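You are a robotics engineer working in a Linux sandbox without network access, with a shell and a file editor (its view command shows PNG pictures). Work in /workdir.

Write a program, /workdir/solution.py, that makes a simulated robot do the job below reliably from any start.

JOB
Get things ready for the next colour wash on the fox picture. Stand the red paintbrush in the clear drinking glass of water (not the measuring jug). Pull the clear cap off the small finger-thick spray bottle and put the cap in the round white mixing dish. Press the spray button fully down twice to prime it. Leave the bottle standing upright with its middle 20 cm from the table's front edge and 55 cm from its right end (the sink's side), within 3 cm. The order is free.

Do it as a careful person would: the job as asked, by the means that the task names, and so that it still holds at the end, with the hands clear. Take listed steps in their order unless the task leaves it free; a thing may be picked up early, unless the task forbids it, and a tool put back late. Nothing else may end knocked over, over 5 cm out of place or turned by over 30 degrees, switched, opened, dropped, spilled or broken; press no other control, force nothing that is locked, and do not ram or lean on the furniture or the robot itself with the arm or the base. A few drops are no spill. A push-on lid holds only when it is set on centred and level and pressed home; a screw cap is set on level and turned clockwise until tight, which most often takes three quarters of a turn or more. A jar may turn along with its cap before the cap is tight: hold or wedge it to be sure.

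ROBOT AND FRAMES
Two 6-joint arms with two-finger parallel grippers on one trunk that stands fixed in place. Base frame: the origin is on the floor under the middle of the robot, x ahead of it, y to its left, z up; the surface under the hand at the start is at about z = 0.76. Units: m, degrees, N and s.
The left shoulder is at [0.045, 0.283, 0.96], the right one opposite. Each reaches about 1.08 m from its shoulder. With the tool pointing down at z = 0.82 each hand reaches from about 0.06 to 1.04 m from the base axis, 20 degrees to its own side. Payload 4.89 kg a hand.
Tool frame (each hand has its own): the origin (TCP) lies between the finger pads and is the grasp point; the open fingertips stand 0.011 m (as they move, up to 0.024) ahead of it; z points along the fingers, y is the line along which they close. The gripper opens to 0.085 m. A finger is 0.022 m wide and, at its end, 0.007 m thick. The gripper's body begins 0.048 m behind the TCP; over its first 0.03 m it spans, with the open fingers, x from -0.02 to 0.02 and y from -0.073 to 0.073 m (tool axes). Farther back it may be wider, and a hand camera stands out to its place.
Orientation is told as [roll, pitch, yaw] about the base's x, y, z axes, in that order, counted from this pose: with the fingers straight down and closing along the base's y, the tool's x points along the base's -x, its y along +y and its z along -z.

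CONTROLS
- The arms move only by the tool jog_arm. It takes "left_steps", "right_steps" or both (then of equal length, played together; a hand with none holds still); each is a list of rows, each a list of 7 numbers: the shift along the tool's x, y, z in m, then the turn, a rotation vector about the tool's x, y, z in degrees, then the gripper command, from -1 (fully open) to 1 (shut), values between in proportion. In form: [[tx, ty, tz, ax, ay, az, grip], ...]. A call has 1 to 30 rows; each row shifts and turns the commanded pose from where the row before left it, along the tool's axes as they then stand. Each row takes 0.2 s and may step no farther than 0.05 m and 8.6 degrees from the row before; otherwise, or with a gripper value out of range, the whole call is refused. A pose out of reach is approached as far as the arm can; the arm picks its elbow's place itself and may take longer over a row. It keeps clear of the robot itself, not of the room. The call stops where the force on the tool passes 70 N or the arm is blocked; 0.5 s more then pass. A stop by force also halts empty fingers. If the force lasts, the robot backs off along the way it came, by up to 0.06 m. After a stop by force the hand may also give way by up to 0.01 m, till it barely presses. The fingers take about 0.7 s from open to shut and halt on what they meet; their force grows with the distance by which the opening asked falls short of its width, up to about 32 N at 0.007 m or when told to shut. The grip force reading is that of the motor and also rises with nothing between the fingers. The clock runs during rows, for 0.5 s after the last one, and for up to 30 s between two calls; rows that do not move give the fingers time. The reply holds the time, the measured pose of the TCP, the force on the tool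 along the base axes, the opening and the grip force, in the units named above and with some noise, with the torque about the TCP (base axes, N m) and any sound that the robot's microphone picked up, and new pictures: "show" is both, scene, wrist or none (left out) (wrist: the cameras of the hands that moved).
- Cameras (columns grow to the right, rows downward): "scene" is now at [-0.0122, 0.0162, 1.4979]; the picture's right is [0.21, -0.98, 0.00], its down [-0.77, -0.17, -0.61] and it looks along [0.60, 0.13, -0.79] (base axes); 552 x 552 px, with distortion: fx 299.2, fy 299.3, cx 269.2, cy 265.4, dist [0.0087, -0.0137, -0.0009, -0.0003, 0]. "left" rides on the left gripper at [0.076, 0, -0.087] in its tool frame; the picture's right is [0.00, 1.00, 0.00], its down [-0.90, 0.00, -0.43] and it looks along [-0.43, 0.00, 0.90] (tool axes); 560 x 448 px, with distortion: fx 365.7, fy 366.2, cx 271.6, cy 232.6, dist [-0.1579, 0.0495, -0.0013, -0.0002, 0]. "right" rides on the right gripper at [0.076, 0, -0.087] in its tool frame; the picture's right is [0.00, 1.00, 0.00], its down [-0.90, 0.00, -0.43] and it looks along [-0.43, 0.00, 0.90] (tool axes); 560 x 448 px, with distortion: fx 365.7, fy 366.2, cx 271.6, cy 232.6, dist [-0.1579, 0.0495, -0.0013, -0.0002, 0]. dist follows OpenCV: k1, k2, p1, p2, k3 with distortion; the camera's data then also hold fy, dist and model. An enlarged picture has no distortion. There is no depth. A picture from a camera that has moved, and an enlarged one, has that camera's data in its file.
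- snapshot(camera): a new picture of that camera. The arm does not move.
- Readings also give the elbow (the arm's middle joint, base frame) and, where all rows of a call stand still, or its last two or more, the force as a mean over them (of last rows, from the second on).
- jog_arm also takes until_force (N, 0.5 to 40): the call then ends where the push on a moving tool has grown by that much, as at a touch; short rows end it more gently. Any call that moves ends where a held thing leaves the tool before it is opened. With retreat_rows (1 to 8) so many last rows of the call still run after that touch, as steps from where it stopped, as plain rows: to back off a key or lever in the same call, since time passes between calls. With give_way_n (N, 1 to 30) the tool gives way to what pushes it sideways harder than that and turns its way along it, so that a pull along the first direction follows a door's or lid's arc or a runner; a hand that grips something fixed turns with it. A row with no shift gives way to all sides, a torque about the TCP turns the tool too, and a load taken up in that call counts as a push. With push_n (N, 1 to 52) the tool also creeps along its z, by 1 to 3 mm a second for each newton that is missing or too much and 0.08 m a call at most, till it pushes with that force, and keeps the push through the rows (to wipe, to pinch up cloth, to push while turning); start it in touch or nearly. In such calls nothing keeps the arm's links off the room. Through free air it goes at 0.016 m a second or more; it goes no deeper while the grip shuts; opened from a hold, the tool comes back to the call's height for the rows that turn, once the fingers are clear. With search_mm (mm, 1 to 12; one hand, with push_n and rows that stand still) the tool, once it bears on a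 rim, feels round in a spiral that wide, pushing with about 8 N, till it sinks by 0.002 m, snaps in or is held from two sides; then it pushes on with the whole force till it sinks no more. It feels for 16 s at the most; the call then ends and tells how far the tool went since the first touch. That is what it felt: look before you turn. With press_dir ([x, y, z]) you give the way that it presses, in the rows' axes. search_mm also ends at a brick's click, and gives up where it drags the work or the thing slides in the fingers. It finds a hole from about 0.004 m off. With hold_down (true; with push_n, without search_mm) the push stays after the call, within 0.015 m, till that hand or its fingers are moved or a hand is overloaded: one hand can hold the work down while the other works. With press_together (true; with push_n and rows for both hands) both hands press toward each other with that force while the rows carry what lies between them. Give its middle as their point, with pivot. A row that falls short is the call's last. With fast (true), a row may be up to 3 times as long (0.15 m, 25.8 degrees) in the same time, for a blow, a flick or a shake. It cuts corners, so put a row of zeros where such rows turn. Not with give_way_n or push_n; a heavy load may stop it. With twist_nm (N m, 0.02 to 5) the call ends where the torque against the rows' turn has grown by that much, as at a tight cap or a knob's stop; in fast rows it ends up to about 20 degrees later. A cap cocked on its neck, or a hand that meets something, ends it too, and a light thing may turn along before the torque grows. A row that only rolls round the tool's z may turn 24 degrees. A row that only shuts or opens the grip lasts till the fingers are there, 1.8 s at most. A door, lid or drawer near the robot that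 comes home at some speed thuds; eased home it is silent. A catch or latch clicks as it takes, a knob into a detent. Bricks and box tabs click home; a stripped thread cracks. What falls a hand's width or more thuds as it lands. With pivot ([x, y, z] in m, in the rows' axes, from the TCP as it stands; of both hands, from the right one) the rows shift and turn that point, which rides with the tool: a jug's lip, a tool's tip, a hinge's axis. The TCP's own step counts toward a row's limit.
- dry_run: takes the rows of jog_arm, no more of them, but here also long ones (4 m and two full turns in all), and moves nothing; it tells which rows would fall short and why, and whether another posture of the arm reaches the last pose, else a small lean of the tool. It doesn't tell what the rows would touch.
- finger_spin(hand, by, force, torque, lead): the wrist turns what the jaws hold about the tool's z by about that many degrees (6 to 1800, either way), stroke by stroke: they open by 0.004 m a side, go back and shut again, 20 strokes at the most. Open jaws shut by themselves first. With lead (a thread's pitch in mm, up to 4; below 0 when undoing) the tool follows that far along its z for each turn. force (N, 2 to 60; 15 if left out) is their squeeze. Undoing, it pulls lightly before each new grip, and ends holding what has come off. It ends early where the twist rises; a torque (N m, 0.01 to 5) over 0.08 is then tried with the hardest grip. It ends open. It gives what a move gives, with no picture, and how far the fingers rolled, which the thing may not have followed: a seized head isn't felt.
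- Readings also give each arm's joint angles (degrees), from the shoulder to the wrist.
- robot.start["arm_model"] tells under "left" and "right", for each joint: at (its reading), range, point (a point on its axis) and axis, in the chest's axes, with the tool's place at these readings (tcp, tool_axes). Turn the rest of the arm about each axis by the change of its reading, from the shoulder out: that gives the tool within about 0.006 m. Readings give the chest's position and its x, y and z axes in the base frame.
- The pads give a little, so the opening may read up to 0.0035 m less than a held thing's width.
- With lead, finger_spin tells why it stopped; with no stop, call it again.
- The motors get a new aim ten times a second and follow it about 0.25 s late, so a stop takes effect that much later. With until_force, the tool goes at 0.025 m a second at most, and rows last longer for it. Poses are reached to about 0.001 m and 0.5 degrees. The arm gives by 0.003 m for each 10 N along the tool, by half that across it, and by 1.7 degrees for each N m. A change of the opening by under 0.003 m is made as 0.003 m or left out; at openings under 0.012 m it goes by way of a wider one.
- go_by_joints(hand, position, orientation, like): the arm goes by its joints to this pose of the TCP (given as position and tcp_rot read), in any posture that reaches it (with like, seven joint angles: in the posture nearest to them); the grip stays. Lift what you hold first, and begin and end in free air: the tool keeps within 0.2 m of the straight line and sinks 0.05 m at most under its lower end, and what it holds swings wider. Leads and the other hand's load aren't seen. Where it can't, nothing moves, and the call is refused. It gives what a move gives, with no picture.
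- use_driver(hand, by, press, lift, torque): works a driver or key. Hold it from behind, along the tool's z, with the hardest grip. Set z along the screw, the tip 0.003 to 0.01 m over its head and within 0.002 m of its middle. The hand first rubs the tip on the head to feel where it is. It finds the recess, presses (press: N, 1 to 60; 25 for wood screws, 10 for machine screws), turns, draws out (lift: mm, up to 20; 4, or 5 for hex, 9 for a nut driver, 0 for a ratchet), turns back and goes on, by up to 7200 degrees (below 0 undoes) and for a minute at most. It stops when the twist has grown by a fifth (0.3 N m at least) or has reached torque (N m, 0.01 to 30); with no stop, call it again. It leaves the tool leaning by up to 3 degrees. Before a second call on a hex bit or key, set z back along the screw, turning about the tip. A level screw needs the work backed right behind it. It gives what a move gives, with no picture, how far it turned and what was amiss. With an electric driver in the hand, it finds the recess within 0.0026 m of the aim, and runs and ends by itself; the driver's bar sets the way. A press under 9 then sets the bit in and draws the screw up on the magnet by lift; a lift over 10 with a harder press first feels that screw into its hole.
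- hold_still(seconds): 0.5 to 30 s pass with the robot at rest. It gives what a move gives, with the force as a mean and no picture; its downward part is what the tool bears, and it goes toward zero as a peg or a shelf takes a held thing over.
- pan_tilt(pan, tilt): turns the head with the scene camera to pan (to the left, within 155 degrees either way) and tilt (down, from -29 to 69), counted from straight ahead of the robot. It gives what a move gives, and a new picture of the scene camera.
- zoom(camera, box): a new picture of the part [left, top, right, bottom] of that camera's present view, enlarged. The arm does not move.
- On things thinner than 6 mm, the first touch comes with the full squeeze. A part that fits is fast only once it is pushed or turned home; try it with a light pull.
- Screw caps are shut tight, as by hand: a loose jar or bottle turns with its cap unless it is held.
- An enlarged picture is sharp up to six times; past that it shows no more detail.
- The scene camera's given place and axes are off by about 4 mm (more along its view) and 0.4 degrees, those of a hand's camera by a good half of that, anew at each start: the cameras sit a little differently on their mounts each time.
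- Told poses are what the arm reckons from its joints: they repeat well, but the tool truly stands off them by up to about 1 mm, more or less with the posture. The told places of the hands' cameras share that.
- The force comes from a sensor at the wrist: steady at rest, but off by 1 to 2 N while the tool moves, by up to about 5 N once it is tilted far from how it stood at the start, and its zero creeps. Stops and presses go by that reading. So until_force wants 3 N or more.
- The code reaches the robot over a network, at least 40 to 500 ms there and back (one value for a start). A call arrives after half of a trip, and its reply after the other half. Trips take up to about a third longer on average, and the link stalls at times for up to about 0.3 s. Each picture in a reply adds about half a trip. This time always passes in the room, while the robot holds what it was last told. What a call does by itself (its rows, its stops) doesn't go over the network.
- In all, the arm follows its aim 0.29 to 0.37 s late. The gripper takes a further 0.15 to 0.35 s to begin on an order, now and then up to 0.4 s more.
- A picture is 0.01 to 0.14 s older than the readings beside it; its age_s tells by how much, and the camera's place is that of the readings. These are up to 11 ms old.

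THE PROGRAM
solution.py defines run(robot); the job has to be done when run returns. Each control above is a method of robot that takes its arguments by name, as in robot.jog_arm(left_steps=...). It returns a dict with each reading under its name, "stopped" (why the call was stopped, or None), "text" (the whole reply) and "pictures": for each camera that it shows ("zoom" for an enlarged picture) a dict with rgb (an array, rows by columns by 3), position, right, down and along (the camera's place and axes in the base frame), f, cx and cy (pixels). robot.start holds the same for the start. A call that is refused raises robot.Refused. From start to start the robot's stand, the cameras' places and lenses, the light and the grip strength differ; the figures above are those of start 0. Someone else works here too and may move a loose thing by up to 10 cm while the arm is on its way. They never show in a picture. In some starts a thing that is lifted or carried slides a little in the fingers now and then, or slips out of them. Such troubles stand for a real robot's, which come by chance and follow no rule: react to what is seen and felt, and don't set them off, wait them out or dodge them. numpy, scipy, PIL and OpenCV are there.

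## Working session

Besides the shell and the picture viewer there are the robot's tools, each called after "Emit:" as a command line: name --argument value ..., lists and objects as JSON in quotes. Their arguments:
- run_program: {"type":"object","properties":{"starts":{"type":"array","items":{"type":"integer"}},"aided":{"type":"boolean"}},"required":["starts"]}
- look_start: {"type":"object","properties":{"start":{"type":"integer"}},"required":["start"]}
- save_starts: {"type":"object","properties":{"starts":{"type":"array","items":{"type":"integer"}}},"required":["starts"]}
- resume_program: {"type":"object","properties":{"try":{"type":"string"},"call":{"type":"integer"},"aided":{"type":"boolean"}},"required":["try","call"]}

Start 0 reads:
t: 0.0
left_position: [0.5085, 0.2365, 1.1823]
left_tcp_rot: [0.0, -0.1, 0.0]
left_force: [0.0, 0.0, 0.0]
left_wrist_torque: [0.0, 0.0, 0.0]
left_width: 0.0853
left_grip_force: 0.0
left_joint angles: [6.2, -3.3, 0.0, 87.5, 84.3, 90.0, 6.2]
left_elbow: [0.0351, 0.416, 1.3839]
right_position: [0.564, -0.2678, 1.0991]
right_tcp_rot: [0.0, 0.0, -0.1]
right_force: [0.0, 0.0, 0.0]
right_wrist_torque: [0.0, 0.0, 0.0]
right_width: 0.0853
right_grip_force: 0.1
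right_joint angles: [2.1, 2.7, 0.0, 93.7, 96.4, 90.0, 2.1]
right_elbow: [0.079, -0.412, 1.3849]
chest position: [-0.0, 0.0001, 0.96]
chest axes: [[1.0, -0.0002, 0.0], [0.0002, 1.0, 0.0], [0.0, 0.0, 1.0]]
head pan, tilt: [12.3, 52.4]
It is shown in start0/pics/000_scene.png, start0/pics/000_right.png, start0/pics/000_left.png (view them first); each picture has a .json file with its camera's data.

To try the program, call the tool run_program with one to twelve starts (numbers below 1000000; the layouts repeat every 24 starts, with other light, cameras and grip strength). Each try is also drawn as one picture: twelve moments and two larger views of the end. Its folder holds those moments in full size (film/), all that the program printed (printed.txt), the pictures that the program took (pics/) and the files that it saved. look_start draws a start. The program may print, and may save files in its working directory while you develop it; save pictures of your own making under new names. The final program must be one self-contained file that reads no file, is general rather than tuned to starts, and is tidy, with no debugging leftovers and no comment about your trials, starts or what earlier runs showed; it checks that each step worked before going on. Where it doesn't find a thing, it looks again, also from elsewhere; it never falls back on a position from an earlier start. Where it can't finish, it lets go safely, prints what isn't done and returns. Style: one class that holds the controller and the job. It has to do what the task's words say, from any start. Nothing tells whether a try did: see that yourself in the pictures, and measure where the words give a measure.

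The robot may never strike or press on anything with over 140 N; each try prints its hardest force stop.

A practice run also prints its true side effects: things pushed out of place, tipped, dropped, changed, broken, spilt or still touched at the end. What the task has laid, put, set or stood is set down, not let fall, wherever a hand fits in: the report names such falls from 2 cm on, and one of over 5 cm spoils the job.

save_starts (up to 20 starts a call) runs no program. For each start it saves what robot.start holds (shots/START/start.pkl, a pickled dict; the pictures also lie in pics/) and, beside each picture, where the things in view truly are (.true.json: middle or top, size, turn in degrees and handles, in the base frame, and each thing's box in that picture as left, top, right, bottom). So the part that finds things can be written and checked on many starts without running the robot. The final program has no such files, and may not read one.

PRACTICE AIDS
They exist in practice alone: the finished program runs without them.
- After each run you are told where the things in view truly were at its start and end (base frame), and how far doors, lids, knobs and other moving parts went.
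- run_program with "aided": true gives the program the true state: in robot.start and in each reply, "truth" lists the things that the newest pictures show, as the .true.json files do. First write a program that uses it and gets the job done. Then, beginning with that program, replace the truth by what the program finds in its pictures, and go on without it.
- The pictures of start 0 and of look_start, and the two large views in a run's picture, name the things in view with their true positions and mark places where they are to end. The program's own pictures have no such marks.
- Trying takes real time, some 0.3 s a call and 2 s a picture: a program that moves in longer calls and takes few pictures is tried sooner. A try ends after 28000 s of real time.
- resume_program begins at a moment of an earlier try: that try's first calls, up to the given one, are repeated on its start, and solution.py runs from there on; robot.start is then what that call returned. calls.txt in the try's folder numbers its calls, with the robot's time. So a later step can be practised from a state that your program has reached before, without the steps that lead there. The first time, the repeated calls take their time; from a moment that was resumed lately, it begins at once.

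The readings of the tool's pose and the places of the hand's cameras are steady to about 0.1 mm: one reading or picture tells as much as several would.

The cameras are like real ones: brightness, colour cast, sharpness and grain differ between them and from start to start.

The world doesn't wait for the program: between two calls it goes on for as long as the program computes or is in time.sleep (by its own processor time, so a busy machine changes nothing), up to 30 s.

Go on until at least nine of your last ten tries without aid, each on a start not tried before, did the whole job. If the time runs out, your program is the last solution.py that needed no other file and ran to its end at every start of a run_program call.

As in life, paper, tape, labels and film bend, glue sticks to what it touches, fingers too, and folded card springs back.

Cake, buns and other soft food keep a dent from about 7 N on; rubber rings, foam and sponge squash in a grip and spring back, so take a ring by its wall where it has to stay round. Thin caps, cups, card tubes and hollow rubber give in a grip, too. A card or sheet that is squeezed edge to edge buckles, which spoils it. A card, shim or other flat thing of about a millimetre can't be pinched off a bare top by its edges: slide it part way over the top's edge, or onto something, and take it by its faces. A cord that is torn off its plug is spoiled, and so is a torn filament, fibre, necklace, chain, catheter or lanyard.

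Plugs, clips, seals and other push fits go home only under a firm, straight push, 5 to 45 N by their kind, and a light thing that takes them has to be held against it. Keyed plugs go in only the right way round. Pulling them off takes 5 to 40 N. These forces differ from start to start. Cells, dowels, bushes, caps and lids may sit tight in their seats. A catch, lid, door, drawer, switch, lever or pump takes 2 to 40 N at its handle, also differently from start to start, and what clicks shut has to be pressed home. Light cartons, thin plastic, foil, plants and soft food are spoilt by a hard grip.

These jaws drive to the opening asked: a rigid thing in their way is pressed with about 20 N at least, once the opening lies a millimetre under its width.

```bash
cd /workdir; ls -laR . | head -50; for f in start0/pics/*.json; do echo $f; cat $f; echo; done; nproc; free -g; python3 -c "import cv2, scipy, numpy; print(cv2.__version__, scipy.__version__, numpy.__version__)"; python3 --version; pip list 2>/dev/null
```

```text
.:
total 16
drwxr-xr-x  4 agent agent 4096 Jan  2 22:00 .
drwxr-xr-x 22 root  root  4096 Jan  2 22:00 ..
drwxr-xr-x  2 agent agent 4096 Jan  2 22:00 pics
drwxr-xr-x  3 agent agent 4096 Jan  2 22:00 start0

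./pics:
total 8
drwxr-xr-x 2 agent agent 4096 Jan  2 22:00 .
drwxr-xr-x 4 agent agent 4096 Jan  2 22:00 ..

./start0:
total 12
drwxr-xr-x 3 agent agent 4096 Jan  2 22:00 .
drwxr-xr-x 4 agent agent 4096 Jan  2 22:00 ..
drwxr-xr-x 2 agent agent 4096 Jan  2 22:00 pics

./start0/pics:
total 1420
drwxr-xr-x 2 agent agent   4096 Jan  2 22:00 .
drwxr-xr-x 3 agent agent   4096 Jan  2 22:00 ..
-rw-r--r-- 1 agent agent    277 Jan  1  1970 000_left.json
-rw-r--r-- 1 agent agent 490606 Jan  1  1970 000_left.png
-rw-r--r-- 1 agent agent    277 Jan  1  1970 000_right.json
-rw-r--r-- 1 agent agent 424557 Jan  1  1970 000_right.png
-rw-r--r-- 1 agent agent    277 Jan  1  1970 000_scene.json
-rw-r--r-- 1 agent agent 514644 Jan  1  1970 000_scene.png
start0/pics/000_left.json
{"position": [0.4333, 0.2369, 1.2696], "right": [-0.0004, 1.0, -0.0004], "down": [0.9024, 0.0005, 0.4308], "along": [0.4308, -0.0002, -0.9024], "f": 365.7, "cx": 271.6, "cy": 232.6, "fy": 366.2, "dist": [-0.1579, 0.0495, -0.0013, -0.0002, 0], "model": "radial", "age_s": 0.098}
start0/pics/000_right.json
{"position": [0.4885, -0.2683, 1.1872], "right": [0.0004, 1.0, -0.0002], "down": [0.9033, -0.0003, 0.4291], "along": [0.4291, -0.0003, -0.9033], "f": 365.7, "cx": 271.6, "cy": 232.6, "fy": 366.2, "dist": [-0.1579, 0.0495, -0.0013, -0.0002, 0], "model": "radial", "age_s": 0.08}
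start0/pics/000_scene.json
{"position": [-0.0122, 0.0162, 1.4979], "right": [0.2132, -0.977, 0.0], "down": [-0.774, -0.1689, -0.6102], "along": [0.5962, 0.1301, -0.7923], "f": 299.2, "cx": 269.2, "cy": 265.4, "fy": 299.3, "dist": [0.0087, -0.0137, -0.0009, -0.0003, 0], "model": "radial", "age_s": 0.077}
2
               total        used        free      shared  buff/cache   available
Mem:               3           0           3           0           0           3
Swap:              0           0           0
4.12.0 1.16.1 2.3.5
Python 3.13.15
```

View /workdir/start0/pics/000_scene.png

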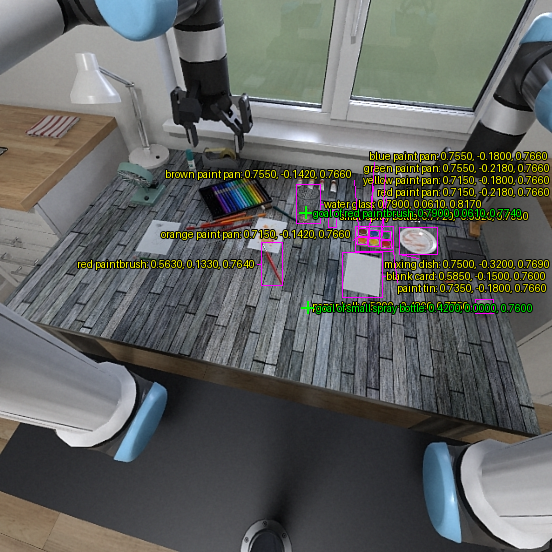

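View /workdir/start0/pics/000_right.png

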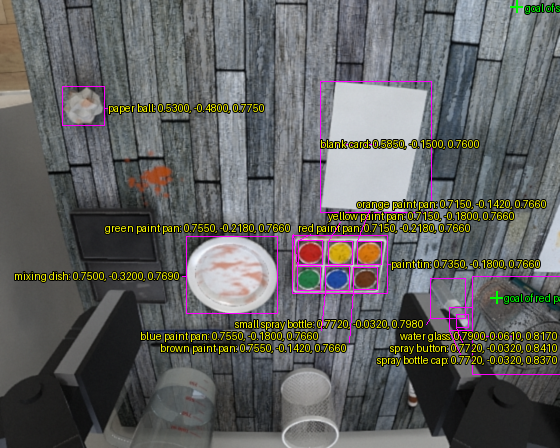

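View /workdir/start0/pics/000_left.png

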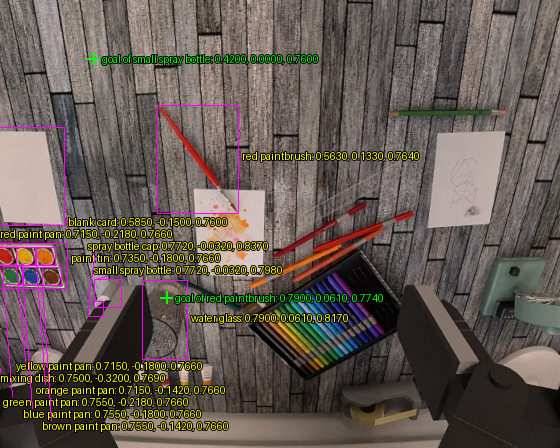

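Emit:
save_starts --starts '[0,1,2,3,4,5,6,7,8,9,10,11]'

```text
shots/0: start.pkl, pics/000_scene.true.json, pics/000_right.true.json, pics/000_left.true.json
shots/1: start.pkl, pics/000_scene.true.json, pics/000_right.true.json, pics/000_left.true.json
shots/2: start.pkl, pics/000_scene.true.json, pics/000_right.true.json, pics/000_left.true.json
shots/3: start.pkl, pics/000_scene.true.json, pics/000_right.true.json, pics/000_left.true.json
shots/4: start.pkl, pics/000_scene.true.json, pics/000_right.true.json, pics/000_left.true.json
shots/5: start.pkl, pics/000_scene.true.json, pics/000_right.true.json, pics/000_left.true.json
shots/6: start.pkl, pics/000_scene.true.json, pics/000_right.true.json, pics/000_left.true.json
shots/7: start.pkl, pics/000_scene.true.json, pics/000_right.true.json, pics/000_left.true.json
shots/8: start.pkl, pics/000_scene.true.json, pics/000_right.true.json, pics/000_left.true.json
shots/9: start.pkl, pics/000_scene.true.json, pics/000_right.true.json, pics/000_left.true.json
shots/10: start.pkl, pics/000_scene.true.json, pics/000_right.true.json, pics/000_left.true.json
shots/11: start.pkl, pics/000_scene.true.json, pics/000_right.true.json, pics/000_left.true.json
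```

Emit:
save_starts --starts '[12,13,14,15,16,17,18,19,20,21,22,23]'

```text
shots/12: start.pkl, pics/000_scene.true.json, pics/000_right.true.json, pics/000_left.true.json
shots/13: start.pkl, pics/000_scene.true.json, pics/000_right.true.json, pics/000_left.true.json
shots/14: start.pkl, pics/000_scene.true.json, pics/000_right.true.json, pics/000_left.true.json
shots/15: start.pkl, pics/000_scene.true.json, pics/000_right.true.json, pics/000_left.true.json
shots/16: start.pkl, pics/000_scene.true.json, pics/000_right.true.json, pics/000_left.true.json
shots/17: start.pkl, pics/000_scene.true.json, pics/000_right.true.json, pics/000_left.true.json
shots/18: start.pkl, pics/000_scene.true.json, pics/000_right.true.json, pics/000_left.true.json
shots/19: start.pkl, pics/000_scene.true.json, pics/000_right.true.json, pics/000_left.true.json
shots/20: start.pkl, pics/000_scene.true.json, pics/000_right.true.json, pics/000_left.true.json
shots/21: start.pkl, pics/000_scene.true.json, pics/000_right.true.json, pics/000_left.true.json
shots/22: start.pkl, pics/000_scene.true.json, pics/000_right.true.json, pics/000_left.true.json
shots/23: start.pkl, pics/000_scene.true.json, pics/000_right.true.json, pics/000_left.true.json
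```

```bash
cd /workdir; ls shots/0 shots/0/pics; for c in scene left right; do cat shots/0/pics/000_$c.true.json; echo; done; python3 -c "
import pickle
s=pickle.load(open('shots/0/start.pkl','rb'))
for k,v in s.items():
    if k=='pictures':
        for c,p in v.items(): print(c,{a:(b if a!='rgb' else b.shape) for a,b in p.items()})
    else: print(k,repr(v))
"
```

```text
shots/0:
pics
start.pkl

shots/0/pics:
000_left.json
000_left.png
000_left.true.json
000_right.json
000_right.png
000_right.true.json
000_scene.json
000_scene.png
000_scene.true.json
{"time_s": 0.0, "things": [{"name": "red paintbrush", "centre": [0.563, 0.133, 0.764], "size": [0.009, 0.009, 0.184], "yaw": -57.0, "tilt": 91, "foot_top_z": [0.758, 0.77], "box": [261, 242, 282, 285]}, {"name": "water glass", "centre": [0.79, 0.061, 0.817], "size": [0.079, 0.077, 0.114], "yaw": -90.0, "tilt": 0, "foot_top_z": [0.76, 0.874], "box": [296, 184, 320, 223]}, {"name": "small spray bottle", "centre": [0.772, -0.032, 0.798], "size": [0.02, 0.02, 0.076], "yaw": -90.0, "tilt": 0, "foot_top_z": [0.76, 0.836], "box": [328, 210, 336, 227]}, {"name": "spray button", "centre": [0.772, -0.032, 0.841], "moves": "slides", "axis": [0.0, 0.0, -1.0], "now": -0.0, "shut_open": [0.0, 0.005]}, {"name": "table front", "top": [0.345, 0.15, 0.76], "size": [1.1, 0.24], "yaw": -90.0}, {"name": "blank card", "centre": [0.585, -0.15, 0.76], "size": [0.105, 0.148, 0.0], "yaw": -93.0, "tilt": 0, "foot_top_z": [0.76, 0.76], "box": [342, 252, 382, 297]}, {"name": "red paint pan", "centre": [0.715, -0.218, 0.766], "size": [0.031, 0.031, 0.009], "yaw": -10.0, "tilt": 0, "foot_top_z": [0.762, 0.771], "box": [381, 240, 391, 248]}, {"name": "yellow paint pan", "centre": [0.715, -0.18, 0.766], "size": [0.031, 0.031, 0.009], "yaw": -50.0, "tilt":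 0, "foot_top_z": [0.762, 0.771], "box": [368, 238, 379, 246]}, {"name": "mixing dish", "centre": [0.75, -0.32, 0.769], "size": [0.12, 0.12, 0.017], "yaw": -90.0, "tilt": 0, "foot_top_z": [0.76, 0.777], "box": [399, 227, 437, 254]}, {"name": "orange paint pan", "centre": [0.715, -0.142, 0.766], "size": [0.031, 0.031, 0.009], "yaw": -90.0, "tilt": 0, "foot_top_z": [0.762, 0.771], "box": [357, 237, 367, 244]}, {"name": "paint tin", "centre": [0.735, -0.18, 0.766], "size": [0.118, 0.082, 0.012], "yaw": -90.0, "tilt": 0, "foot_top_z": [0.76, 0.772], "box": [355, 226, 393, 251]}, {"name": "green paint pan", "centre": [0.755, -0.218, 0.766], "size": [0.031, 0.031, 0.009], "yaw": 110.0, "tilt": 0, "foot_top_z": [0.762, 0.771], "box": [381, 231, 390, 239]}, {"name": "paper ball", "centre": [0.53, -0.48, 0.775], "size": [0.044, 0.042, 0.03], "yaw": -70.0, "tilt": 0, "foot_top_z": [0.76, 0.79], "box": [475, 299, 493, 313]}, {"name": "blue paint pan", "centre": [0.755, -0.18, 0.766], "size": [0.031, 0.031, 0.009], "yaw": 70.0, "tilt": 0, "foot_top_z": [0.762, 0.771], "box": [369, 230, 379, 237]}, {"name": "brown paint pan", "centre": [0.755, -0.142, 0.766], "size": [0.031, 0.031, 0.009], "yaw": 30.0, "tilt": 0, "foot_top_z": [0.762, 0.771], "box": [358, 228, 368, 236]}, {"name": "spray bottle cap", "centre": [0.772, -0.032, 0.837], "size": [0.019, 0.019, 0.025], "yaw": -90.0, "tilt": 0, "foot_top_z": [0.825, 0.85]}]}
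{"time_s": 0.0, "things": [{"name": "red paintbrush", "centre": [0.563, 0.133, 0.764], "size": [0.009, 0.009, 0.184], "yaw": -57.0, "tilt": 91, "foot_top_z": [0.758, 0.77], "box": [157, 105, 238, 213]}, {"name": "water glass", "centre": [0.79, 0.061, 0.817], "size": [0.079, 0.077, 0.114], "yaw": -90.0, "tilt": 0, "foot_top_z": [0.76, 0.874], "box": [142, 280, 187, 359]}, {"name": "small spray bottle", "centre": [0.772, -0.032, 0.798], "size": [0.02, 0.02, 0.076], "yaw": -90.0, "tilt": 0, "foot_top_z": [0.76, 0.836], "box": [94, 279, 121, 307]}, {"name": "spray button", "centre": [0.772, -0.032, 0.841], "moves": "slides", "axis": [0.0, 0.0, -1.0], "now": -0.0, "shut_open": [0.0, 0.005]}, {"name": "table front", "top": [0.345, 0.15, 0.76], "size": [1.1, 0.24], "yaw": -90.0}, {"name": "blank card", "centre": [0.585, -0.15, 0.76], "size": [0.105, 0.148, 0.0], "yaw": -93.0, "tilt": 0, "foot_top_z": [0.76, 0.76], "box": [-21, 127, 64, 225]}, {"name": "red paint pan", "centre": [0.715, -0.218, 0.766], "size": [0.031, 0.031, 0.009], "yaw": -10.0, "tilt": 0, "foot_top_z": [0.762, 0.771], "box": [-4, 247, 16, 265]}, {"name": "yellow paint pan", "centre": [0.715, -0.18, 0.766], "size": [0.031, 0.031, 0.009], "yaw": -50.0, "tilt": 0, "foot_top_z": [0.762, 0.771], "box": [16, 247, 35, 265]}, {"name": "mixing dish", "centre": [0.75, -0.32, 0.769], "size": [0.12, 0.12, 0.017], "yaw": -90.0, "tilt": 0, "foot_top_z": [0.76, 0.777], "box": [-28, 253, -8, 302]}, {"name": "orange paint pan", "centre": [0.715, -0.142, 0.766], "size": [0.031, 0.031, 0.009], "yaw": -90.0, "tilt": 0, "foot_top_z": [0.762, 0.771], "box": [36, 247, 55, 265]}, {"name": "paint tin", "centre": [0.735, -0.18, 0.766], "size": [0.118, 0.082, 0.012], "yaw": -90.0, "tilt": 0, "foot_top_z": [0.76, 0.772], "box": [-9, 243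, 67, 288]}, {"name": "green paint pan", "centre": [0.755, -0.218, 0.766], "size": [0.031, 0.031, 0.009], "yaw": 110.0, "tilt": 0, "foot_top_z": [0.762, 0.771], "box": [3, 266, 22, 284]}, {"name": "paper ball", "centre": [0.53, -0.48, 0.775], "size": [0.044, 0.042, 0.03], "yaw": -70.0, "tilt": 0, "foot_top_z": [0.76, 0.79]}, {"name": "blue paint pan", "centre": [0.755, -0.18, 0.766], "size": [0.031, 0.031, 0.009], "yaw": 70.0, "tilt": 0, "foot_top_z": [0.762, 0.771], "box": [23, 267, 42, 285]}, {"name": "brown paint pan", "centre": [0.755, -0.142, 0.766], "size": [0.031, 0.031, 0.009], "yaw": 30.0, "tilt": 0, "foot_top_z": [0.762, 0.771], "box": [42, 267, 61, 285]}, {"name": "spray bottle cap", "centre": [0.772, -0.032, 0.837], "size": [0.019, 0.019, 0.025], "yaw": -90.0, "tilt": 0, "foot_top_z": [0.825, 0.85], "box": [88, 301, 103, 316]}]}
{"time_s": 0.0, "things": [{"name": "red paintbrush", "centre": [0.563, 0.133, 0.764], "size": [0.009, 0.009, 0.184], "yaw": -57.0, "tilt": 91, "foot_top_z": [0.758, 0.77]}, {"name": "water glass", "centre": [0.79, 0.061, 0.817], "size": [0.079, 0.077, 0.114], "yaw": -90.0, "tilt": 0, "foot_top_z": [0.76, 0.874], "box": [472, 276, 571, 374]}, {"name": "small spray bottle", "centre": [0.772, -0.032, 0.798], "size": [0.02, 0.02, 0.076], "yaw": -90.0, "tilt": 0, "foot_top_z": [0.76, 0.836], "box": [430, 278, 465, 318]}, {"name": "spray button", "centre": [0.772, -0.032, 0.841], "moves": "slides", "axis": [0.0, 0.0, -1.0], "now": -0.0, "shut_open": [0.0, 0.005], "box": [456, 314, 468, 327]}, {"name": "table front", "top": [0.345, 0.15, 0.76], "size": [1.1, 0.24], "yaw": -90.0}, {"name": "blank card", "centre": [0.585, -0.15, 0.76], "size": [0.105, 0.148, 0.0], "yaw": -93.0, "tilt": 0, "foot_top_z": [0.76, 0.76], "box": [320, 81, 431, 212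]}, {"name": "red paint pan", "centre": [0.715, -0.218, 0.766], "size": [0.031, 0.031, 0.009], "yaw": -10.0, "tilt": 0, "foot_top_z": [0.762, 0.771], "box": [298, 240, 322, 264]}, {"name": "yellow paint pan", "centre": [0.715, -0.18, 0.766], "size": [0.031, 0.031, 0.009], "yaw": -50.0, "tilt": 0, "foot_top_z": [0.762, 0.771], "box": [328, 241, 352, 264]}, {"name": "mixing dish", "centre": [0.75, -0.32, 0.769], "size": [0.12, 0.12, 0.017], "yaw": -90.0, "tilt": 0, "foot_top_z": [0.76, 0.777], "box": [186, 236, 277, 313]}, {"name": "orange paint pan", "centre": [0.715, -0.142, 0.766], "size": [0.031, 0.031, 0.009], "yaw": -90.0, "tilt": 0, "foot_top_z": [0.762, 0.771], "box": [357, 241, 381, 264]}, {"name": "paint tin", "centre": [0.735, -0.18, 0.766], "size": [0.118, 0.082, 0.012], "yaw": -90.0, "tilt": 0, "foot_top_z": [0.76, 0.772], "box": [292, 235, 387, 293]}, {"name": "green paint pan", "centre": [0.755, -0.218, 0.766], "size": [0.031, 0.031, 0.009], "yaw": 110.0, "tilt": 0, "foot_top_z": [0.762, 0.771], "box": [297, 266, 320, 290]}, {"name": "paper ball", "centre": [0.53, -0.48, 0.775], "size": [0.044, 0.042, 0.03], "yaw": -70.0, "tilt": 0, "foot_top_z": [0.76, 0.79], "box": [62, 86, 104, 125]}, {"name": "blue paint pan", "centre": [0.755, -0.18, 0.766], "size": [0.031, 0.031, 0.009], "yaw": 70.0, "tilt": 0, "foot_top_z": [0.762, 0.771], "box": [325, 266, 349, 290]}, {"name": "brown paint pan", "centre": [0.755, -0.142, 0.766], "size": [0.031, 0.031, 0.009], "yaw": 30.0, "tilt": 0, "foot_top_z": [0.762, 0.771], "box": [353, 267, 377, 289]}, {"name": "spray bottle cap", "centre": [0.772, -0.032, 0.837], "size": [0.019, 0.019, 0.025], "yaw": -90.0, "tilt": 0, "foot_top_z": [0.825, 0.85], "box": [449, 307, 472, 330]}]}
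stopped None
text 't: 0.0\nleft_position: [0.5085, 0.2365, 1.1823]\nleft_tcp_rot: [0.0, -0.1, 0.0]\nleft_force: [0.0, 0.0, 0.0]\nleft_wrist_torque: [0.0, 0.0, 0.0]\nleft_width: 0.0853\nleft_grip_force: 0.0\nleft_joint angles: [6.2, -3.3, 0.0, 87.5, 84.3, 90.0, 6.2]\nleft_elbow: [0.0351, 0.416, 1.3839]\nright_position: [0.564, -0.2678, 1.0991]\nright_tcp_rot: [0.0, 0.0, -0.1]\nright_force: [0.0, 0.0, 0.0]\nright_wrist_torque: [0.0, 0.0, 0.0]\nright_width: 0.0853\nright_grip_force: 0.1\nright_joint angles: [2.1, 2.7, 0.0, 93.7, 96.4, 90.0, 2.1]\nright_elbow: [0.079, -0.412, 1.3849]\nchest position: [-0.0, 0.0001, 0.96]\nchest axes: [[1.0, -0.0002, 0.0], [0.0002, 1.0, 0.0], [0.0, 0.0, 1.0]]\nhead pan, tilt: [12.3, 52.4]'
t 0.0
left_position [0.5085, 0.2365, 1.1823]
left_tcp_rot [0.0, -0.1, 0.0]
left_force [0.0, 0.0, 0.0]
left_wrist_torque [0.0, 0.0, 0.0]
left_width 0.0853
left_grip_force 0.0
left_joint angles [6.2, -3.3, 0.0, 87.5, 84.3, 90.0, 6.2]
left_elbow [0.0351, 0.416, 1.3839]
right_position [0.564, -0.2678, 1.0991]
right_tcp_rot [0.0, 0.0, -0.1]
right_force [0.0, 0.0, 0.0]
right_wrist_torque [0.0, 0.0, 0.0]
right_width 0.0853
right_grip_force 0.1
right_joint angles [2.1, 2.7, 0.0, 93.7, 96.4, 90.0, 2.1]
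right_elbow [0.079, -0.412, 1.3849]
chest position [-0.0, 0.0001, 0.96]
chest axes [[1.0, -0.0002, 0.0], [0.0002, 1.0, 0.0], [0.0, 0.0, 1.0]]
head pan, tilt [12.3, 52.4]
scene {'position': array([-0.0122,  0.0162,  1.4979]), 'right': array([ 0.2132, -0.977 ,  0.    ]), 'down': array([-0.774 , -0.1689, -0.6102]), 'along': array([ 0.5962,  0.1301, -0.7923]), 'f': 299.2, 'cx': 269.2, 'cy': 265.4, 'fy': 299.3, 'dist': array([ 0.0087, -0.0137, -0.0009, -0.0003,  0.    ]), 'model': 'radial', 'age_s': 0.077, 'rgb': (552, 552, 3)}
right {'position': array([ 0.4885, -0.2683,  1.1872]), 'right': array([ 4.e-04,  1.e+00, -2.e-04]), 'down': array([ 9.033e-01, -3.000e-04,  4.291e-01]), 'along': array([ 4.291e-01, -3.000e-04, -9.033e-01]), 'f': 365.7, 'cx': 271.6, 'cy': 232.6, 'fy': 366.2, 'dist': array([-0.1579,  0.0495, -0.0013, -0.0002,  0.    ]), 'model': 'radial', 'age_s': 0.08, 'rgb': (448, 560, 3)}
left {'position': array([0.4333, 0.2369, 1.2696]), 'right': array([-4.e-04,  1.e+00, -4.e-04]), 'down': array([9.024e-01, 5.000e-04, 4.308e-01]), 'along': array([ 4.308e-01, -2.000e-04, -9.024e-01]), 'f': 365.7, 'cx': 271.6, 'cy': 232.6, 'fy': 366.2, 'dist': array([-0.1579,  0.0495, -0.0013, -0.0002,  0.    ]), 'model': 'radial', 'age_s': 0.098, 'rgb': (448, 560, 3)}
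arm_model {'left': {'at': [6.19, -3.33, 0.0, 87.52, 84.3, 90.0, 6.18], 'range': [[-170.0, 170.0], [-95.0, 112.0], [0.0, 0.0], [2.0, 164.0], [-66.0, 273.0], [-170.0, 170.0], [-175.0, 175.0]], 'point': [[0.06, 0.42, 0.0], [0.0451, 0.2828, 0.0], [0.0451, 0.2828, 0.0], [0.0347, 0.4157, 0.4243], [0.4224, 0.3736, 0.464], [0.4087, 0.2474, 0.464], [0.5083, 0.2366, 0.3642]], 'axis': [[0.0, 0.0, -1.0], [0.1079, 0.9942, 0.0], [0.0, 0.0, 0.0], [0.1079, 0.9942, 0.0], [-0.1079, -0.9942, 0.0], [0.9942, -0.1079, 0.0019], [-0.0019, 0.0002, 1.0]], 'slides': [False, False, False, False, False, False, False], 'tcp': [0.5086, 0.2365, 0.2221], 'tool_axes': [[-1.0, 0.0002, -0.0019], [0.0002, 1.0, -0.0002], [0.0019, -0.0002, -1.0]]}, 'right': {'at': [2.07, 2.67, 0.0, 93.7, 96.37, 89.99, 2.11], 'range': [[-170.0, 170.0], [-95.0, 112.0], [0.0, 0.0], [2.0, 164.0], [-66.0, 273.0], [-170.0, 170.0], [-175.0, 175.0]], 'point': [[0.06, -0.42, 0.0], [0.055, -0.2821, 0.0], [0.055, -0.2821, 0.0], [0.0795, -0.4123, 0.4245], [0.4689, -0.3982, 0.3811], [0.4643, -0.2713, 0.3811], [0.5642, -0.2677, 0.2811]], 'axis': [[0.0, 0.0, 1.0], [-0.0361, 0.9993, 0.0], [0.0, 0.0, 0.0], [-0.0361, 0.9993, 0.0], [0.0361, -0.9993, 0.0], [-0.9993, -0.0361, 0.0], [0.0, 0.0002, -1.0]], 'slides': [False, False, False, False, False, False, False], 'tcp': [0.5642, -0.2677, 0.139], 'tool_axes': [[-1.0, 0.0007, 0.0], [0.0007, 1.0, 0.0002], [0.0, 0.0002, -1.0]]}}
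```

```bash
cd /workdir; mkdir -p tmp; cat > tmp/summ.py <<'E'
import json,pickle
for s in range(24):
    th={}
    for c in ['scene','left','right']:
        for t in json.load(open(f'shots/{s}/pics/000_{c}.true.json'))['things']: th[t['name']]=t
    st=pickle.load(open(f'shots/{s}/start.pkl','rb'))
    print(s, st['left_position'],st['right_position'],st['head pan, tilt'],st['chest position'])
    for n in ['red paintbrush','water glass','small spray bottle','spray bottle cap','mixing dish','table front','paint tin','blank card','paper ball']:
        t=th.get(n)
        if t: print('    ',n,t.get('centre',t.get('top')),t['size'],t['yaw'],t.get('tilt'))
    print('    ',[n for n in th if n not in ['red paintbrush','water glass','small spray bottle','spray bottle cap','mixing dish','table front','paint tin','blank card','paper ball','spray button'] and 'pan' not in n], th['spray button']['shut_open'])
E
python3 tmp/summ.py
python3 -c "
import cv2,numpy as np
for k in range(4):
    ims=[cv2.imread(f'shots/{s}/pics/000_scene.png') for s in range(6*k,6*k+6)]
    cv2.imwrite(f'tmp/sc{k}.png',np.vstack([np.hstack(ims[:3]),np.hstack(ims[3:])]))
"
```

```text
0 [0.5085, 0.2365, 1.1823] [0.564, -0.2678, 1.0991] [12.3, 52.4] [-0.0, 0.0001, 0.96]
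     red paintbrush [0.563, 0.133, 0.764] [0.009, 0.009, 0.184] -57.0 91
     water glass [0.79, 0.061, 0.817] [0.079, 0.077, 0.114] -90.0 0
     small spray bottle [0.772, -0.032, 0.798] [0.02, 0.02, 0.076] -90.0 0
     spray bottle cap [0.772, -0.032, 0.837] [0.019, 0.019, 0.025] -90.0 0
     mixing dish [0.75, -0.32, 0.769] [0.12, 0.12, 0.017] -90.0 0
     table front [0.345, 0.15, 0.76] [1.1, 0.24] -90.0 None
     paint tin [0.735, -0.18, 0.766] [0.118, 0.082, 0.012] -90.0 0
     blank card [0.585, -0.15, 0.76] [0.105, 0.148, 0.0] -93.0 0
     paper ball [0.53, -0.48, 0.775] [0.044, 0.042, 0.03] -70.0 0
     [] [0.0, 0.005]
1 [0.5836, 0.1616, 1.1088] [0.5142, -0.2983, 1.139] [5.1, 55.5] [0.0001, 0.0001, 0.9599]
     red paintbrush [0.563, 0.033, 0.764] [0.009, 0.009, 0.184] -57.0 91
     water glass [0.79, -0.039, 0.817] [0.079, 0.077, 0.114] -90.0 0
     small spray bottle [0.772, -0.132, 0.798] [0.02, 0.02, 0.076] -90.0 0
     table front [0.345, 0.05, 0.76] [1.1, 0.24] -90.0 None
     blank card [0.585, -0.25, 0.76] [0.105, 0.148, 0.0] -93.0 0
     ['dark red felt pen', 'clear ruler', 'dark red pen cap', 'scarlet felt pen', 'painted fox card', 'orange felt pen', 'salmon felt pen', 'salmon pen cap', 'scarlet pen cap', 'orange pen cap'] [0.0, 0.005]
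2 [0.6623, 0.3061, 1.0992] [0.5227, -0.2003, 1.1129] [9.4, 56.4] [-0.0001, 0.0, 0.9601]
     red paintbrush [0.563, 0.083, 0.764] [0.009, 0.009, 0.184] -57.0 91
     water glass [0.79, 0.011, 0.817] [0.079, 0.077, 0.114] -90.0 0
     small spray bottle [0.772, -0.082, 0.798] [0.02, 0.02, 0.076] -90.0 0
     table front [0.345, 0.1, 0.76] [1.1, 0.24] -90.0 None
     blank card [0.585, -0.2, 0.76] [0.105, 0.148, 0.0] -93.0 0
     ['scarlet felt pen', 'dark red pen cap', 'salmon pen cap', 'dark red felt pen', 'salmon felt pen', 'clear ruler', 'scarlet pen cap', 'orange felt pen', 'plum felt pen', 'violet felt pen'] [0.0, 0.005]
3 [0.5598, 0.294, 1.0965] [0.5278, -0.1866, 1.1125] [13.0, 57.6] [0.0, -0.0002, 0.9599]
     red paintbrush [0.563, 0.133, 0.764] [0.009, 0.009, 0.184] -57.0 91
     water glass [0.79, 0.061, 0.817] [0.079, 0.077, 0.114] -90.0 0
     small spray bottle [0.772, -0.032, 0.798] [0.02, 0.02, 0.076] -90.0 0
     table front [0.345, 0.15, 0.76] [1.1, 0.24] -90.0 None
     blank card [0.585, -0.15, 0.76] [0.105, 0.148, 0.0] -93.0 0
     ['clear ruler', 'dark red pen cap', 'dark red felt pen', 'scarlet felt pen', 'salmon pen cap', 'salmon felt pen', 'scarlet pen cap', 'orange felt pen', 'painted fox card', 'pencil'] [0.0, 0.005]
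4 [0.5502, 0.1081, 1.136] [0.6347, -0.3991, 1.1452] [4.0, 56.7] [-0.0, 0.0, 0.9602]
     red paintbrush [0.563, 0.033, 0.764] [0.009, 0.009, 0.184] -57.0 91
     water glass [0.79, -0.039, 0.817] [0.079, 0.077, 0.114] -90.0 0
     small spray bottle [0.772, -0.132, 0.798] [0.02, 0.02, 0.076] -90.0 0
     mixing dish [0.75, -0.42, 0.769] [0.12, 0.12, 0.017] -90.0 0
     table front [0.345, 0.05, 0.76] [1.1, 0.24] -90.0 None
     paint tin [0.735, -0.28, 0.766] [0.118, 0.082, 0.012] -90.0 0
     blank card [0.585, -0.25, 0.76] [0.105, 0.148, 0.0] -93.0 0
     ['painted fox card', 'dark red felt pen', 'clear ruler', 'dark red pen cap'] [0.0, 0.005]
5 [0.5708, 0.2334, 1.1068] [0.5664, -0.2778, 1.1477] [8.4, 58.1] [-0.0002, 0.0001, 0.96]
     red paintbrush [0.563, 0.083, 0.764] [0.009, 0.009, 0.184] -57.0 91
     water glass [0.79, 0.011, 0.817] [0.079, 0.077, 0.114] -90.0 0
     small spray bottle [0.772, -0.082, 0.798] [0.02, 0.02, 0.076] -90.0 0
     table front [0.345, 0.1, 0.76] [1.1, 0.24] -90.0 None
     blank card [0.585, -0.2, 0.76] [0.105, 0.148, 0.0] -93.0 0
     ['clear ruler', 'dark red pen cap', 'dark red felt pen', 'scarlet felt pen', 'salmon pen cap', 'salmon felt pen', 'orange felt pen', 'painted fox card', 'scarlet pen cap', 'orange pen cap'] [0.0, 0.005]
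6 [0.5129, 0.2262, 1.1639] [0.5175, -0.2163, 1.1793] [12.9, 55.3] [-0.0001, 0.0, 0.9599]
     red paintbrush [0.563, 0.133, 0.764] [0.009, 0.009, 0.184] -57.0 91
     water glass [0.79, 0.061, 0.817] [0.079, 0.077, 0.114] -90.0 0
     small spray bottle [0.772, -0.032, 0.798] [0.02, 0.02, 0.076] -90.0 0
     table front [0.345, 0.15, 0.76] [1.1, 0.24] -90.0 None
     blank card [0.585, -0.15, 0.76] [0.105, 0.148, 0.0] -93.0 0Traceback (most recent call last):
  File "/workdir/tmp/summ.py", line 11, in <module>
    print('    ',[n for n in th if n not in ['red paintbrush','water glass','small spray bottle','spray bottle cap','mixing dish','table front','paint tin','blank card','paper ball','spray button'] and 'pan' not in n], th['spray button']['shut_open'])
                                                                                                                                                                                                                           ~~^^^^^^^^^^^^^^^^
KeyError: 'spray button'
```

View /workdir/tmp/sc0.png

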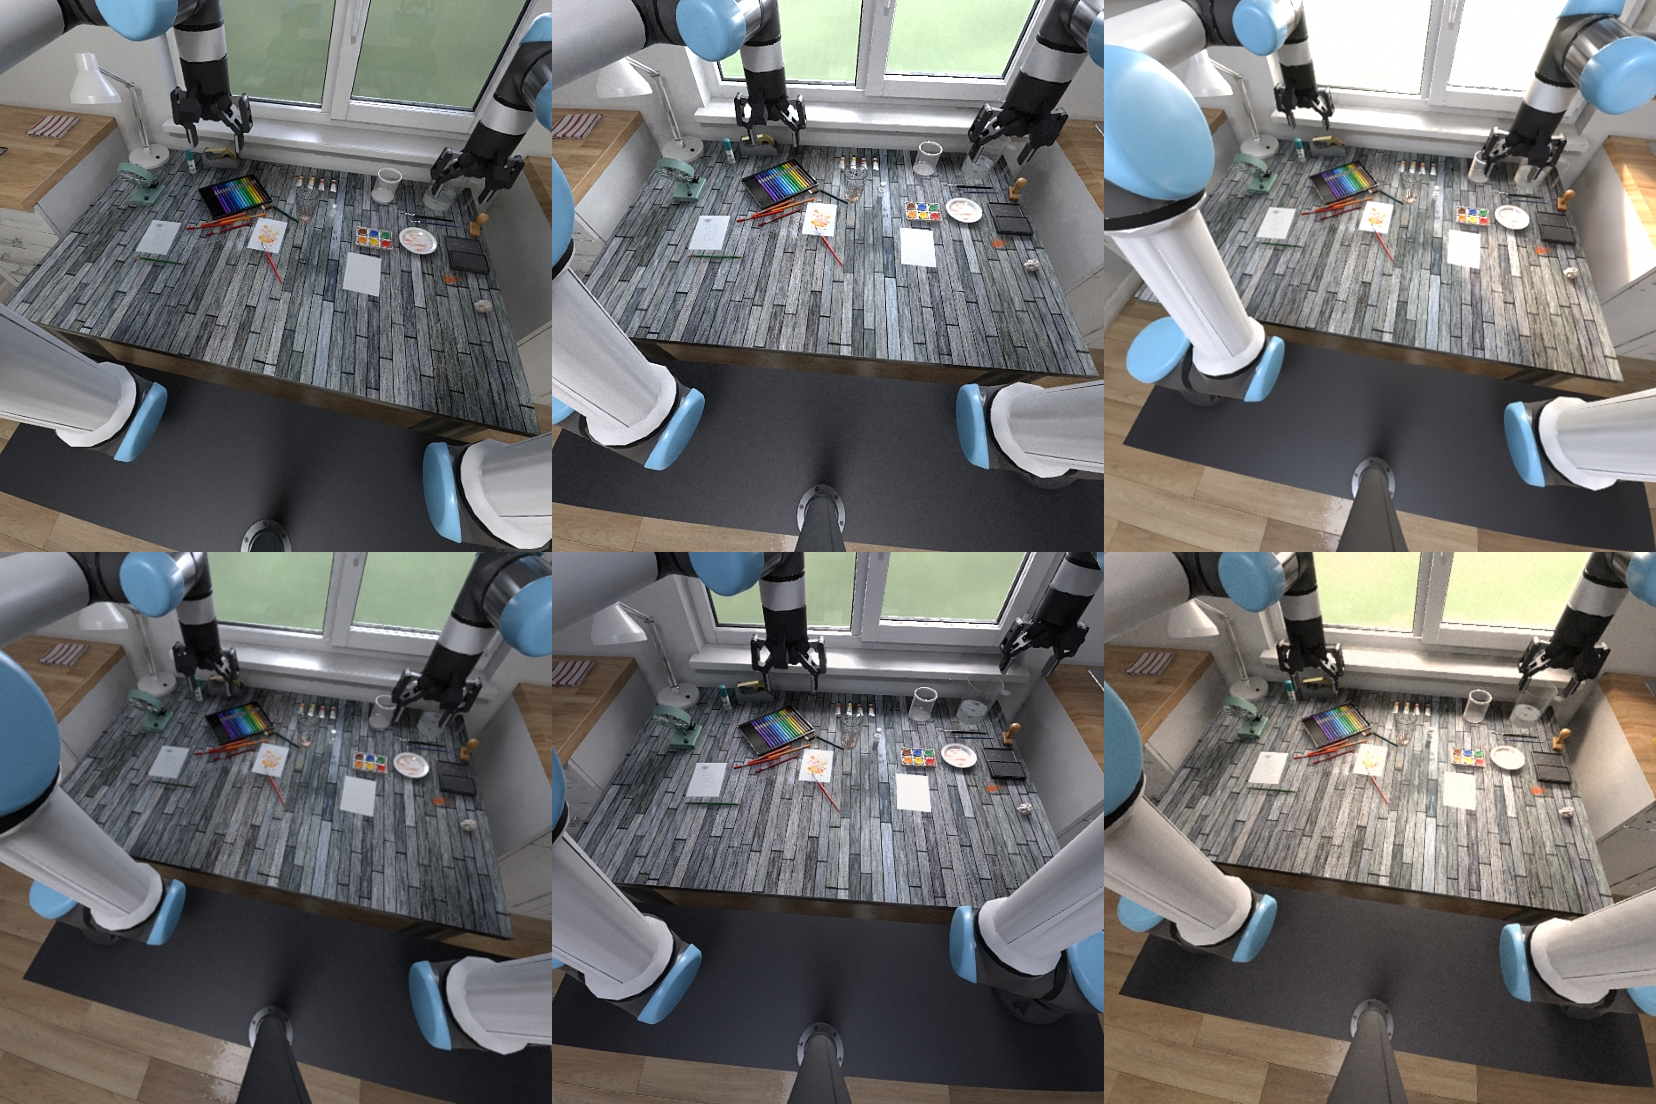

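```bash
cd /workdir; cat > tmp/summ.py <<'E'
import json,pickle
allth={}
for s in range(24):
    th={}
    for c in ['scene','left','right']:
        for t in json.load(open(f'shots/{s}/pics/000_{c}.true.json'))['things']: th[t['name']]=t
    st=pickle.load(open(f'shots/{s}/start.pkl','rb'))
    o=f"{s} "
    for n in ['red paintbrush','water glass','small spray bottle','mixing dish','table front']:
        t=th.get(n)
        if t: o+=f" {n.split()[-1]} {t.get('centre',t.get('top'))[:2]} {t['yaw']}"
    print(o, round(st['pictures']['scene']['f']), round(st['pictures']['left']['f']),st['left_tcp_rot'])
    dy=th['table front']['top'][1]-0.15
    for n,t in th.items():
        if 'centre' in t and 'size' in t: allth[n]=([t['centre'][0],round(t['centre'][1]-dy,3),t['centre'][2]],t['size'],t['yaw'],t['tilt'])
for n,v in allth.items(): print(n,v)
E
python3 tmp/summ.py
```

```text
0  paintbrush [0.563, 0.133] -57.0 glass [0.79, 0.061] -90.0 bottle [0.772, -0.032] -90.0 dish [0.75, -0.32] -90.0 front [0.345, 0.15] -90.0 299 366 [0.0, -0.1, 0.0]
1  paintbrush [0.563, 0.033] -57.0 glass [0.79, -0.039] -90.0 bottle [0.772, -0.132] -90.0 front [0.345, 0.05] -90.0 288 366 [0.0, 0.0, -0.1]
2  paintbrush [0.563, 0.083] -57.0 glass [0.79, 0.011] -90.0 bottle [0.772, -0.082] -90.0 front [0.345, 0.1] -90.0 268 366 [0.0, 0.0, 0.0]
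3  paintbrush [0.563, 0.133] -57.0 glass [0.79, 0.061] -90.0 bottle [0.772, -0.032] -90.0 front [0.345, 0.15] -90.0 274 366 [0.0, 0.0, -0.1]
4  paintbrush [0.563, 0.033] -57.0 glass [0.79, -0.039] -90.0 bottle [0.772, -0.132] -90.0 dish [0.75, -0.42] -90.0 front [0.345, 0.05] -90.0 289 366 [0.0, 0.0, 0.0]
5  paintbrush [0.563, 0.083] -57.0 glass [0.79, 0.011] -90.0 bottle [0.772, -0.082] -90.0 front [0.345, 0.1] -90.0 270 366 [0.0, -0.1, 0.0]
6  paintbrush [0.563, 0.133] -57.0 glass [0.79, 0.061] -90.0 bottle [0.772, -0.032] -90.0 front [0.345, 0.15] -90.0 286 366 [0.1, 0.0, 0.0]
7  paintbrush [0.563, 0.033] -57.0 glass [0.79, -0.039] -90.0 bottle [0.772, -0.132] -90.0 dish [0.75, -0.42] -90.0 front [0.345, 0.05] -90.0 258 366 [-0.1, 0.0, -0.1]
8  paintbrush [0.563, 0.083] -57.0 glass [0.79, 0.011] -90.0 bottle [0.772, -0.082] -90.0 front [0.345, 0.1] -90.0 263 366 [0.0, -0.2, 0.1]
9  paintbrush [0.563, 0.033] -57.0 glass [0.79, -0.039] -90.0 bottle [0.772, -0.132] -90.0 front [0.345, 0.05] -90.0 295 366 [0.0, 0.0, 0.0]
10  paintbrush [0.563, 0.083] -57.0 glass [0.79, 0.011] -90.0 bottle [0.772, -0.082] -90.0 front [0.345, 0.1] -90.0 252 366 [0.0, 0.0, 0.0]
11  paintbrush [0.563, 0.033] -57.0 glass [0.79, -0.039] -90.0 bottle [0.772, -0.132] -90.0 front [0.345, 0.05] -90.0 285 366 [0.0, 0.0, 0.0]
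12  paintbrush [0.563, 0.083] -57.0 glass [0.79, 0.011] -90.0 bottle [0.772, -0.082] -90.0 front [0.345, 0.1] -90.0 285 366 [0.0, 0.0, 0.0]
13  paintbrush [0.563, 0.034] -57.0 glass [0.79, -0.039] -90.0 bottle [0.772, -0.132] -90.0 front [0.345, 0.05] -90.0 274 366 [0.0, 0.0, 0.0]
14  paintbrush [0.563, 0.083] -57.0 glass [0.79, 0.011] -90.0 bottle [0.772, -0.082] -90.0 front [0.345, 0.1] -90.0 266 366 [-0.1, 0.1, 0.0]
15  paintbrush [0.563, 0.033] -57.0 glass [0.79, -0.039] -90.0 bottle [0.772, -0.132] -90.0 front [0.345, 0.05] -90.0 286 366 [0.0, 0.0, 0.0]
16  paintbrush [0.563, 0.083] -57.0 glass [0.79, 0.011] -90.0 bottle [0.772, -0.082] -90.0 front [0.345, 0.1] -90.0 297 366 [0.0, 0.0, 0.0]
17  paintbrush [0.563, 0.033] -57.0 glass [0.79, -0.039] -90.0 bottle [0.772, -0.132] -90.0 dish [0.75, -0.42] -90.0 front [0.345, 0.05] -90.0 256 366 [0.0, 0.0, -0.1]
18  paintbrush [0.563, 0.083] -57.0 glass [0.79, 0.011] -90.0 bottle [0.772, -0.082] -90.0 front [0.345, 0.1] -90.0 256 366 [0.0, 0.0, -0.1]
19  paintbrush [0.563, 0.034] -57.0 glass [0.79, -0.039] -90.0 bottle [0.772, -0.132] -90.0 front [0.345, 0.05] -90.0 258 366 [-0.1, -0.1, 0.1]
20  paintbrush [0.563, 0.083] -57.0 glass [0.79, 0.011] -90.0 bottle [0.772, -0.082] -90.0 front [0.345, 0.1] -90.0 271 366 [0.0, 0.0, 0.0]
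21  paintbrush [0.563, 0.083] -57.0 glass [0.79, 0.011] -90.0 bottle [0.772, -0.082] -90.0 front [0.345, 0.1] -90.0 256 366 [0.0, 0.0, 0.0]
22  paintbrush [0.563, 0.084] -57.0 glass [0.79, 0.011] -90.0 bottle [0.772, -0.082] -90.0 dish [0.75, -0.37] -90.0 front [0.345, 0.1] -90.0 278 366 [0.0, 0.0, 0.0]
23  paintbrush [0.563, 0.083] -57.0 glass [0.79, 0.011] -90.0 bottle [0.772, -0.082] -90.0 front [0.345, 0.1] -90.0 266 366 [0.0, 0.0, 0.0]
red paintbrush ([0.563, 0.133, 0.764], [0.009, 0.009, 0.184], -57.0, 91)
water glass ([0.79, 0.061, 0.817], [0.079, 0.077, 0.114], -90.0, 0)
small spray bottle ([0.772, -0.032, 0.798], [0.02, 0.02, 0.076], -90.0, 0)
blank card ([0.585, -0.15, 0.76], [0.105, 0.148, 0.0], -93.0, 0)
red paint pan ([0.715, -0.218, 0.766], [0.031, 0.031, 0.009], -10.0, 0)
yellow paint pan ([0.715, -0.18, 0.766], [0.031, 0.031, 0.009], -50.0, 0)
mixing dish ([0.75, -0.32, 0.769], [0.12, 0.12, 0.017], -90.0, 0)
orange paint pan ([0.715, -0.142, 0.766], [0.031, 0.031, 0.009], -90.0, 0)
paint tin ([0.735, -0.18, 0.766], [0.118, 0.082, 0.012], -90.0, 0)
green paint pan ([0.755, -0.218, 0.766], [0.031, 0.031, 0.009], 110.0, 0)
paper ball ([0.53, -0.48, 0.775], [0.044, 0.042, 0.03], -70.0, 0)
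blue paint pan ([0.755, -0.18, 0.766], [0.031, 0.031, 0.009], 70.0, 0)
brown paint pan ([0.755, -0.142, 0.766], [0.031, 0.031, 0.009], 30.0, 0)
spray bottle cap ([0.772, -0.032, 0.837], [0.019, 0.019, 0.025], -90.0, 0)
dark red felt pen ([0.674, 0.304, 0.764], [0.008, 0.008, 0.157], -146.0, 90)
clear ruler ([0.612, 0.355, 0.761], [0.16, 0.021, 0.002], -60.0, 0)
dark red pen cap ([0.635, 0.362, 0.764], [0.008, 0.008, 0.029], -146.0, 90)
scarlet felt pen ([0.674, 0.372, 0.764], [0.008, 0.008, 0.157], -157.0, 90)
painted fox card ([0.68, 0.17, 0.76], [0.105, 0.148, 0.0], -92.0, 0)
orange felt pen ([0.732, 0.274, 0.764], [0.008, 0.008, 0.157], 28.0, 90)
salmon felt pen ([0.716, 0.335, 0.764], [0.008, 0.008, 0.157], -145.0, 90)
salmon pen cap ([0.677, 0.393, 0.764], [0.008, 0.008, 0.029], -145.0, 90)
scarlet pen cap ([0.646, 0.437, 0.764], [0.008, 0.008, 0.029], -157.0, 90)
orange pen cap ([0.765, 0.212, 0.764], [0.008, 0.008, 0.029], 28.0, 90)
plum felt pen ([0.806, 0.383, 0.766], [0.008, 0.008, 0.157], 128.0, 90)
violet felt pen ([0.813, 0.374, 0.766], [0.008, 0.008, 0.157], 128.0, 90)
pencil ([0.49, 0.48, 0.764], [0.172, 0.008, 0.008], -87.0, 0)
```

Emit:
look_start --start 7

```text
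t: 0.0
left_position: [0.5377, 0.1582, 1.1607]
left_tcp_rot: [-0.1, 0.0, -0.1]
left_force: [0.0, 0.0, 0.0]
left_wrist_torque: [0.0, 0.0, 0.0]
left_width: 0.0853
left_grip_force: 0.1
left_joint angles: [14.4, 4.9, 0.0, 82.3, 87.3, 89.9, 14.4]
left_elbow: [0.0931, 0.404, 1.383]
right_position: [0.5843, -0.2846, 1.1095]
right_tcp_rot: [0.0, 0.0, -0.1]
right_force: [0.0, 0.0, 0.0]
right_wrist_torque: [0.0, 0.0, 0.0]
right_width: 0.0853
right_grip_force: 0.1
right_joint angles: [0.1, 4.6, 0.0, 90.1, 94.7, 90.0, 0.2]
right_elbow: [0.0939, -0.4127, 1.3839]
chest position: [0.0001, 0.0, 0.96]
chest axes: [[1.0, -0.0002, 0.0], [0.0002, 1.0, 0.0], [0.0, 0.0, 1.0]]
head pan, tilt: [4.3, 55.6]
pictures: runs/003_start7/pics/000_scene.png, runs/003_start7/pics/000_right.png, runs/003_start7/pics/000_left.png
```

View /workdir/runs/003_start7/pics/000_left.png

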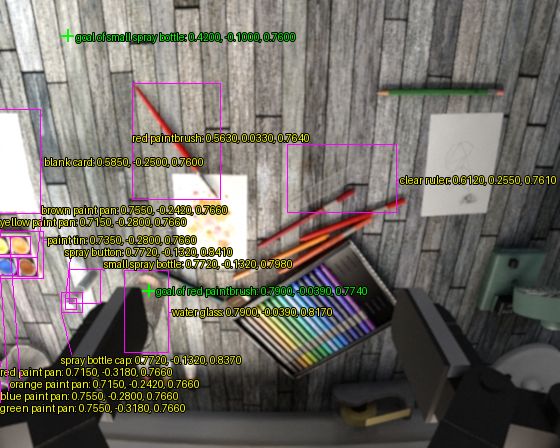

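```bash
cd /workdir; python3 -c "
import cv2,numpy as np
for k in range(2):
    ims=[cv2.imread(f'shots/{s}/pics/000_{c}.png') for s in range(3*k+6,3*k+9) for c in ['left','right']]
    cv2.imwrite(f'tmp/h{k}.png',np.vstack([np.hstack(ims[0::2]),np.hstack(ims[1::2])]))
"
```

```text
(no output)
```

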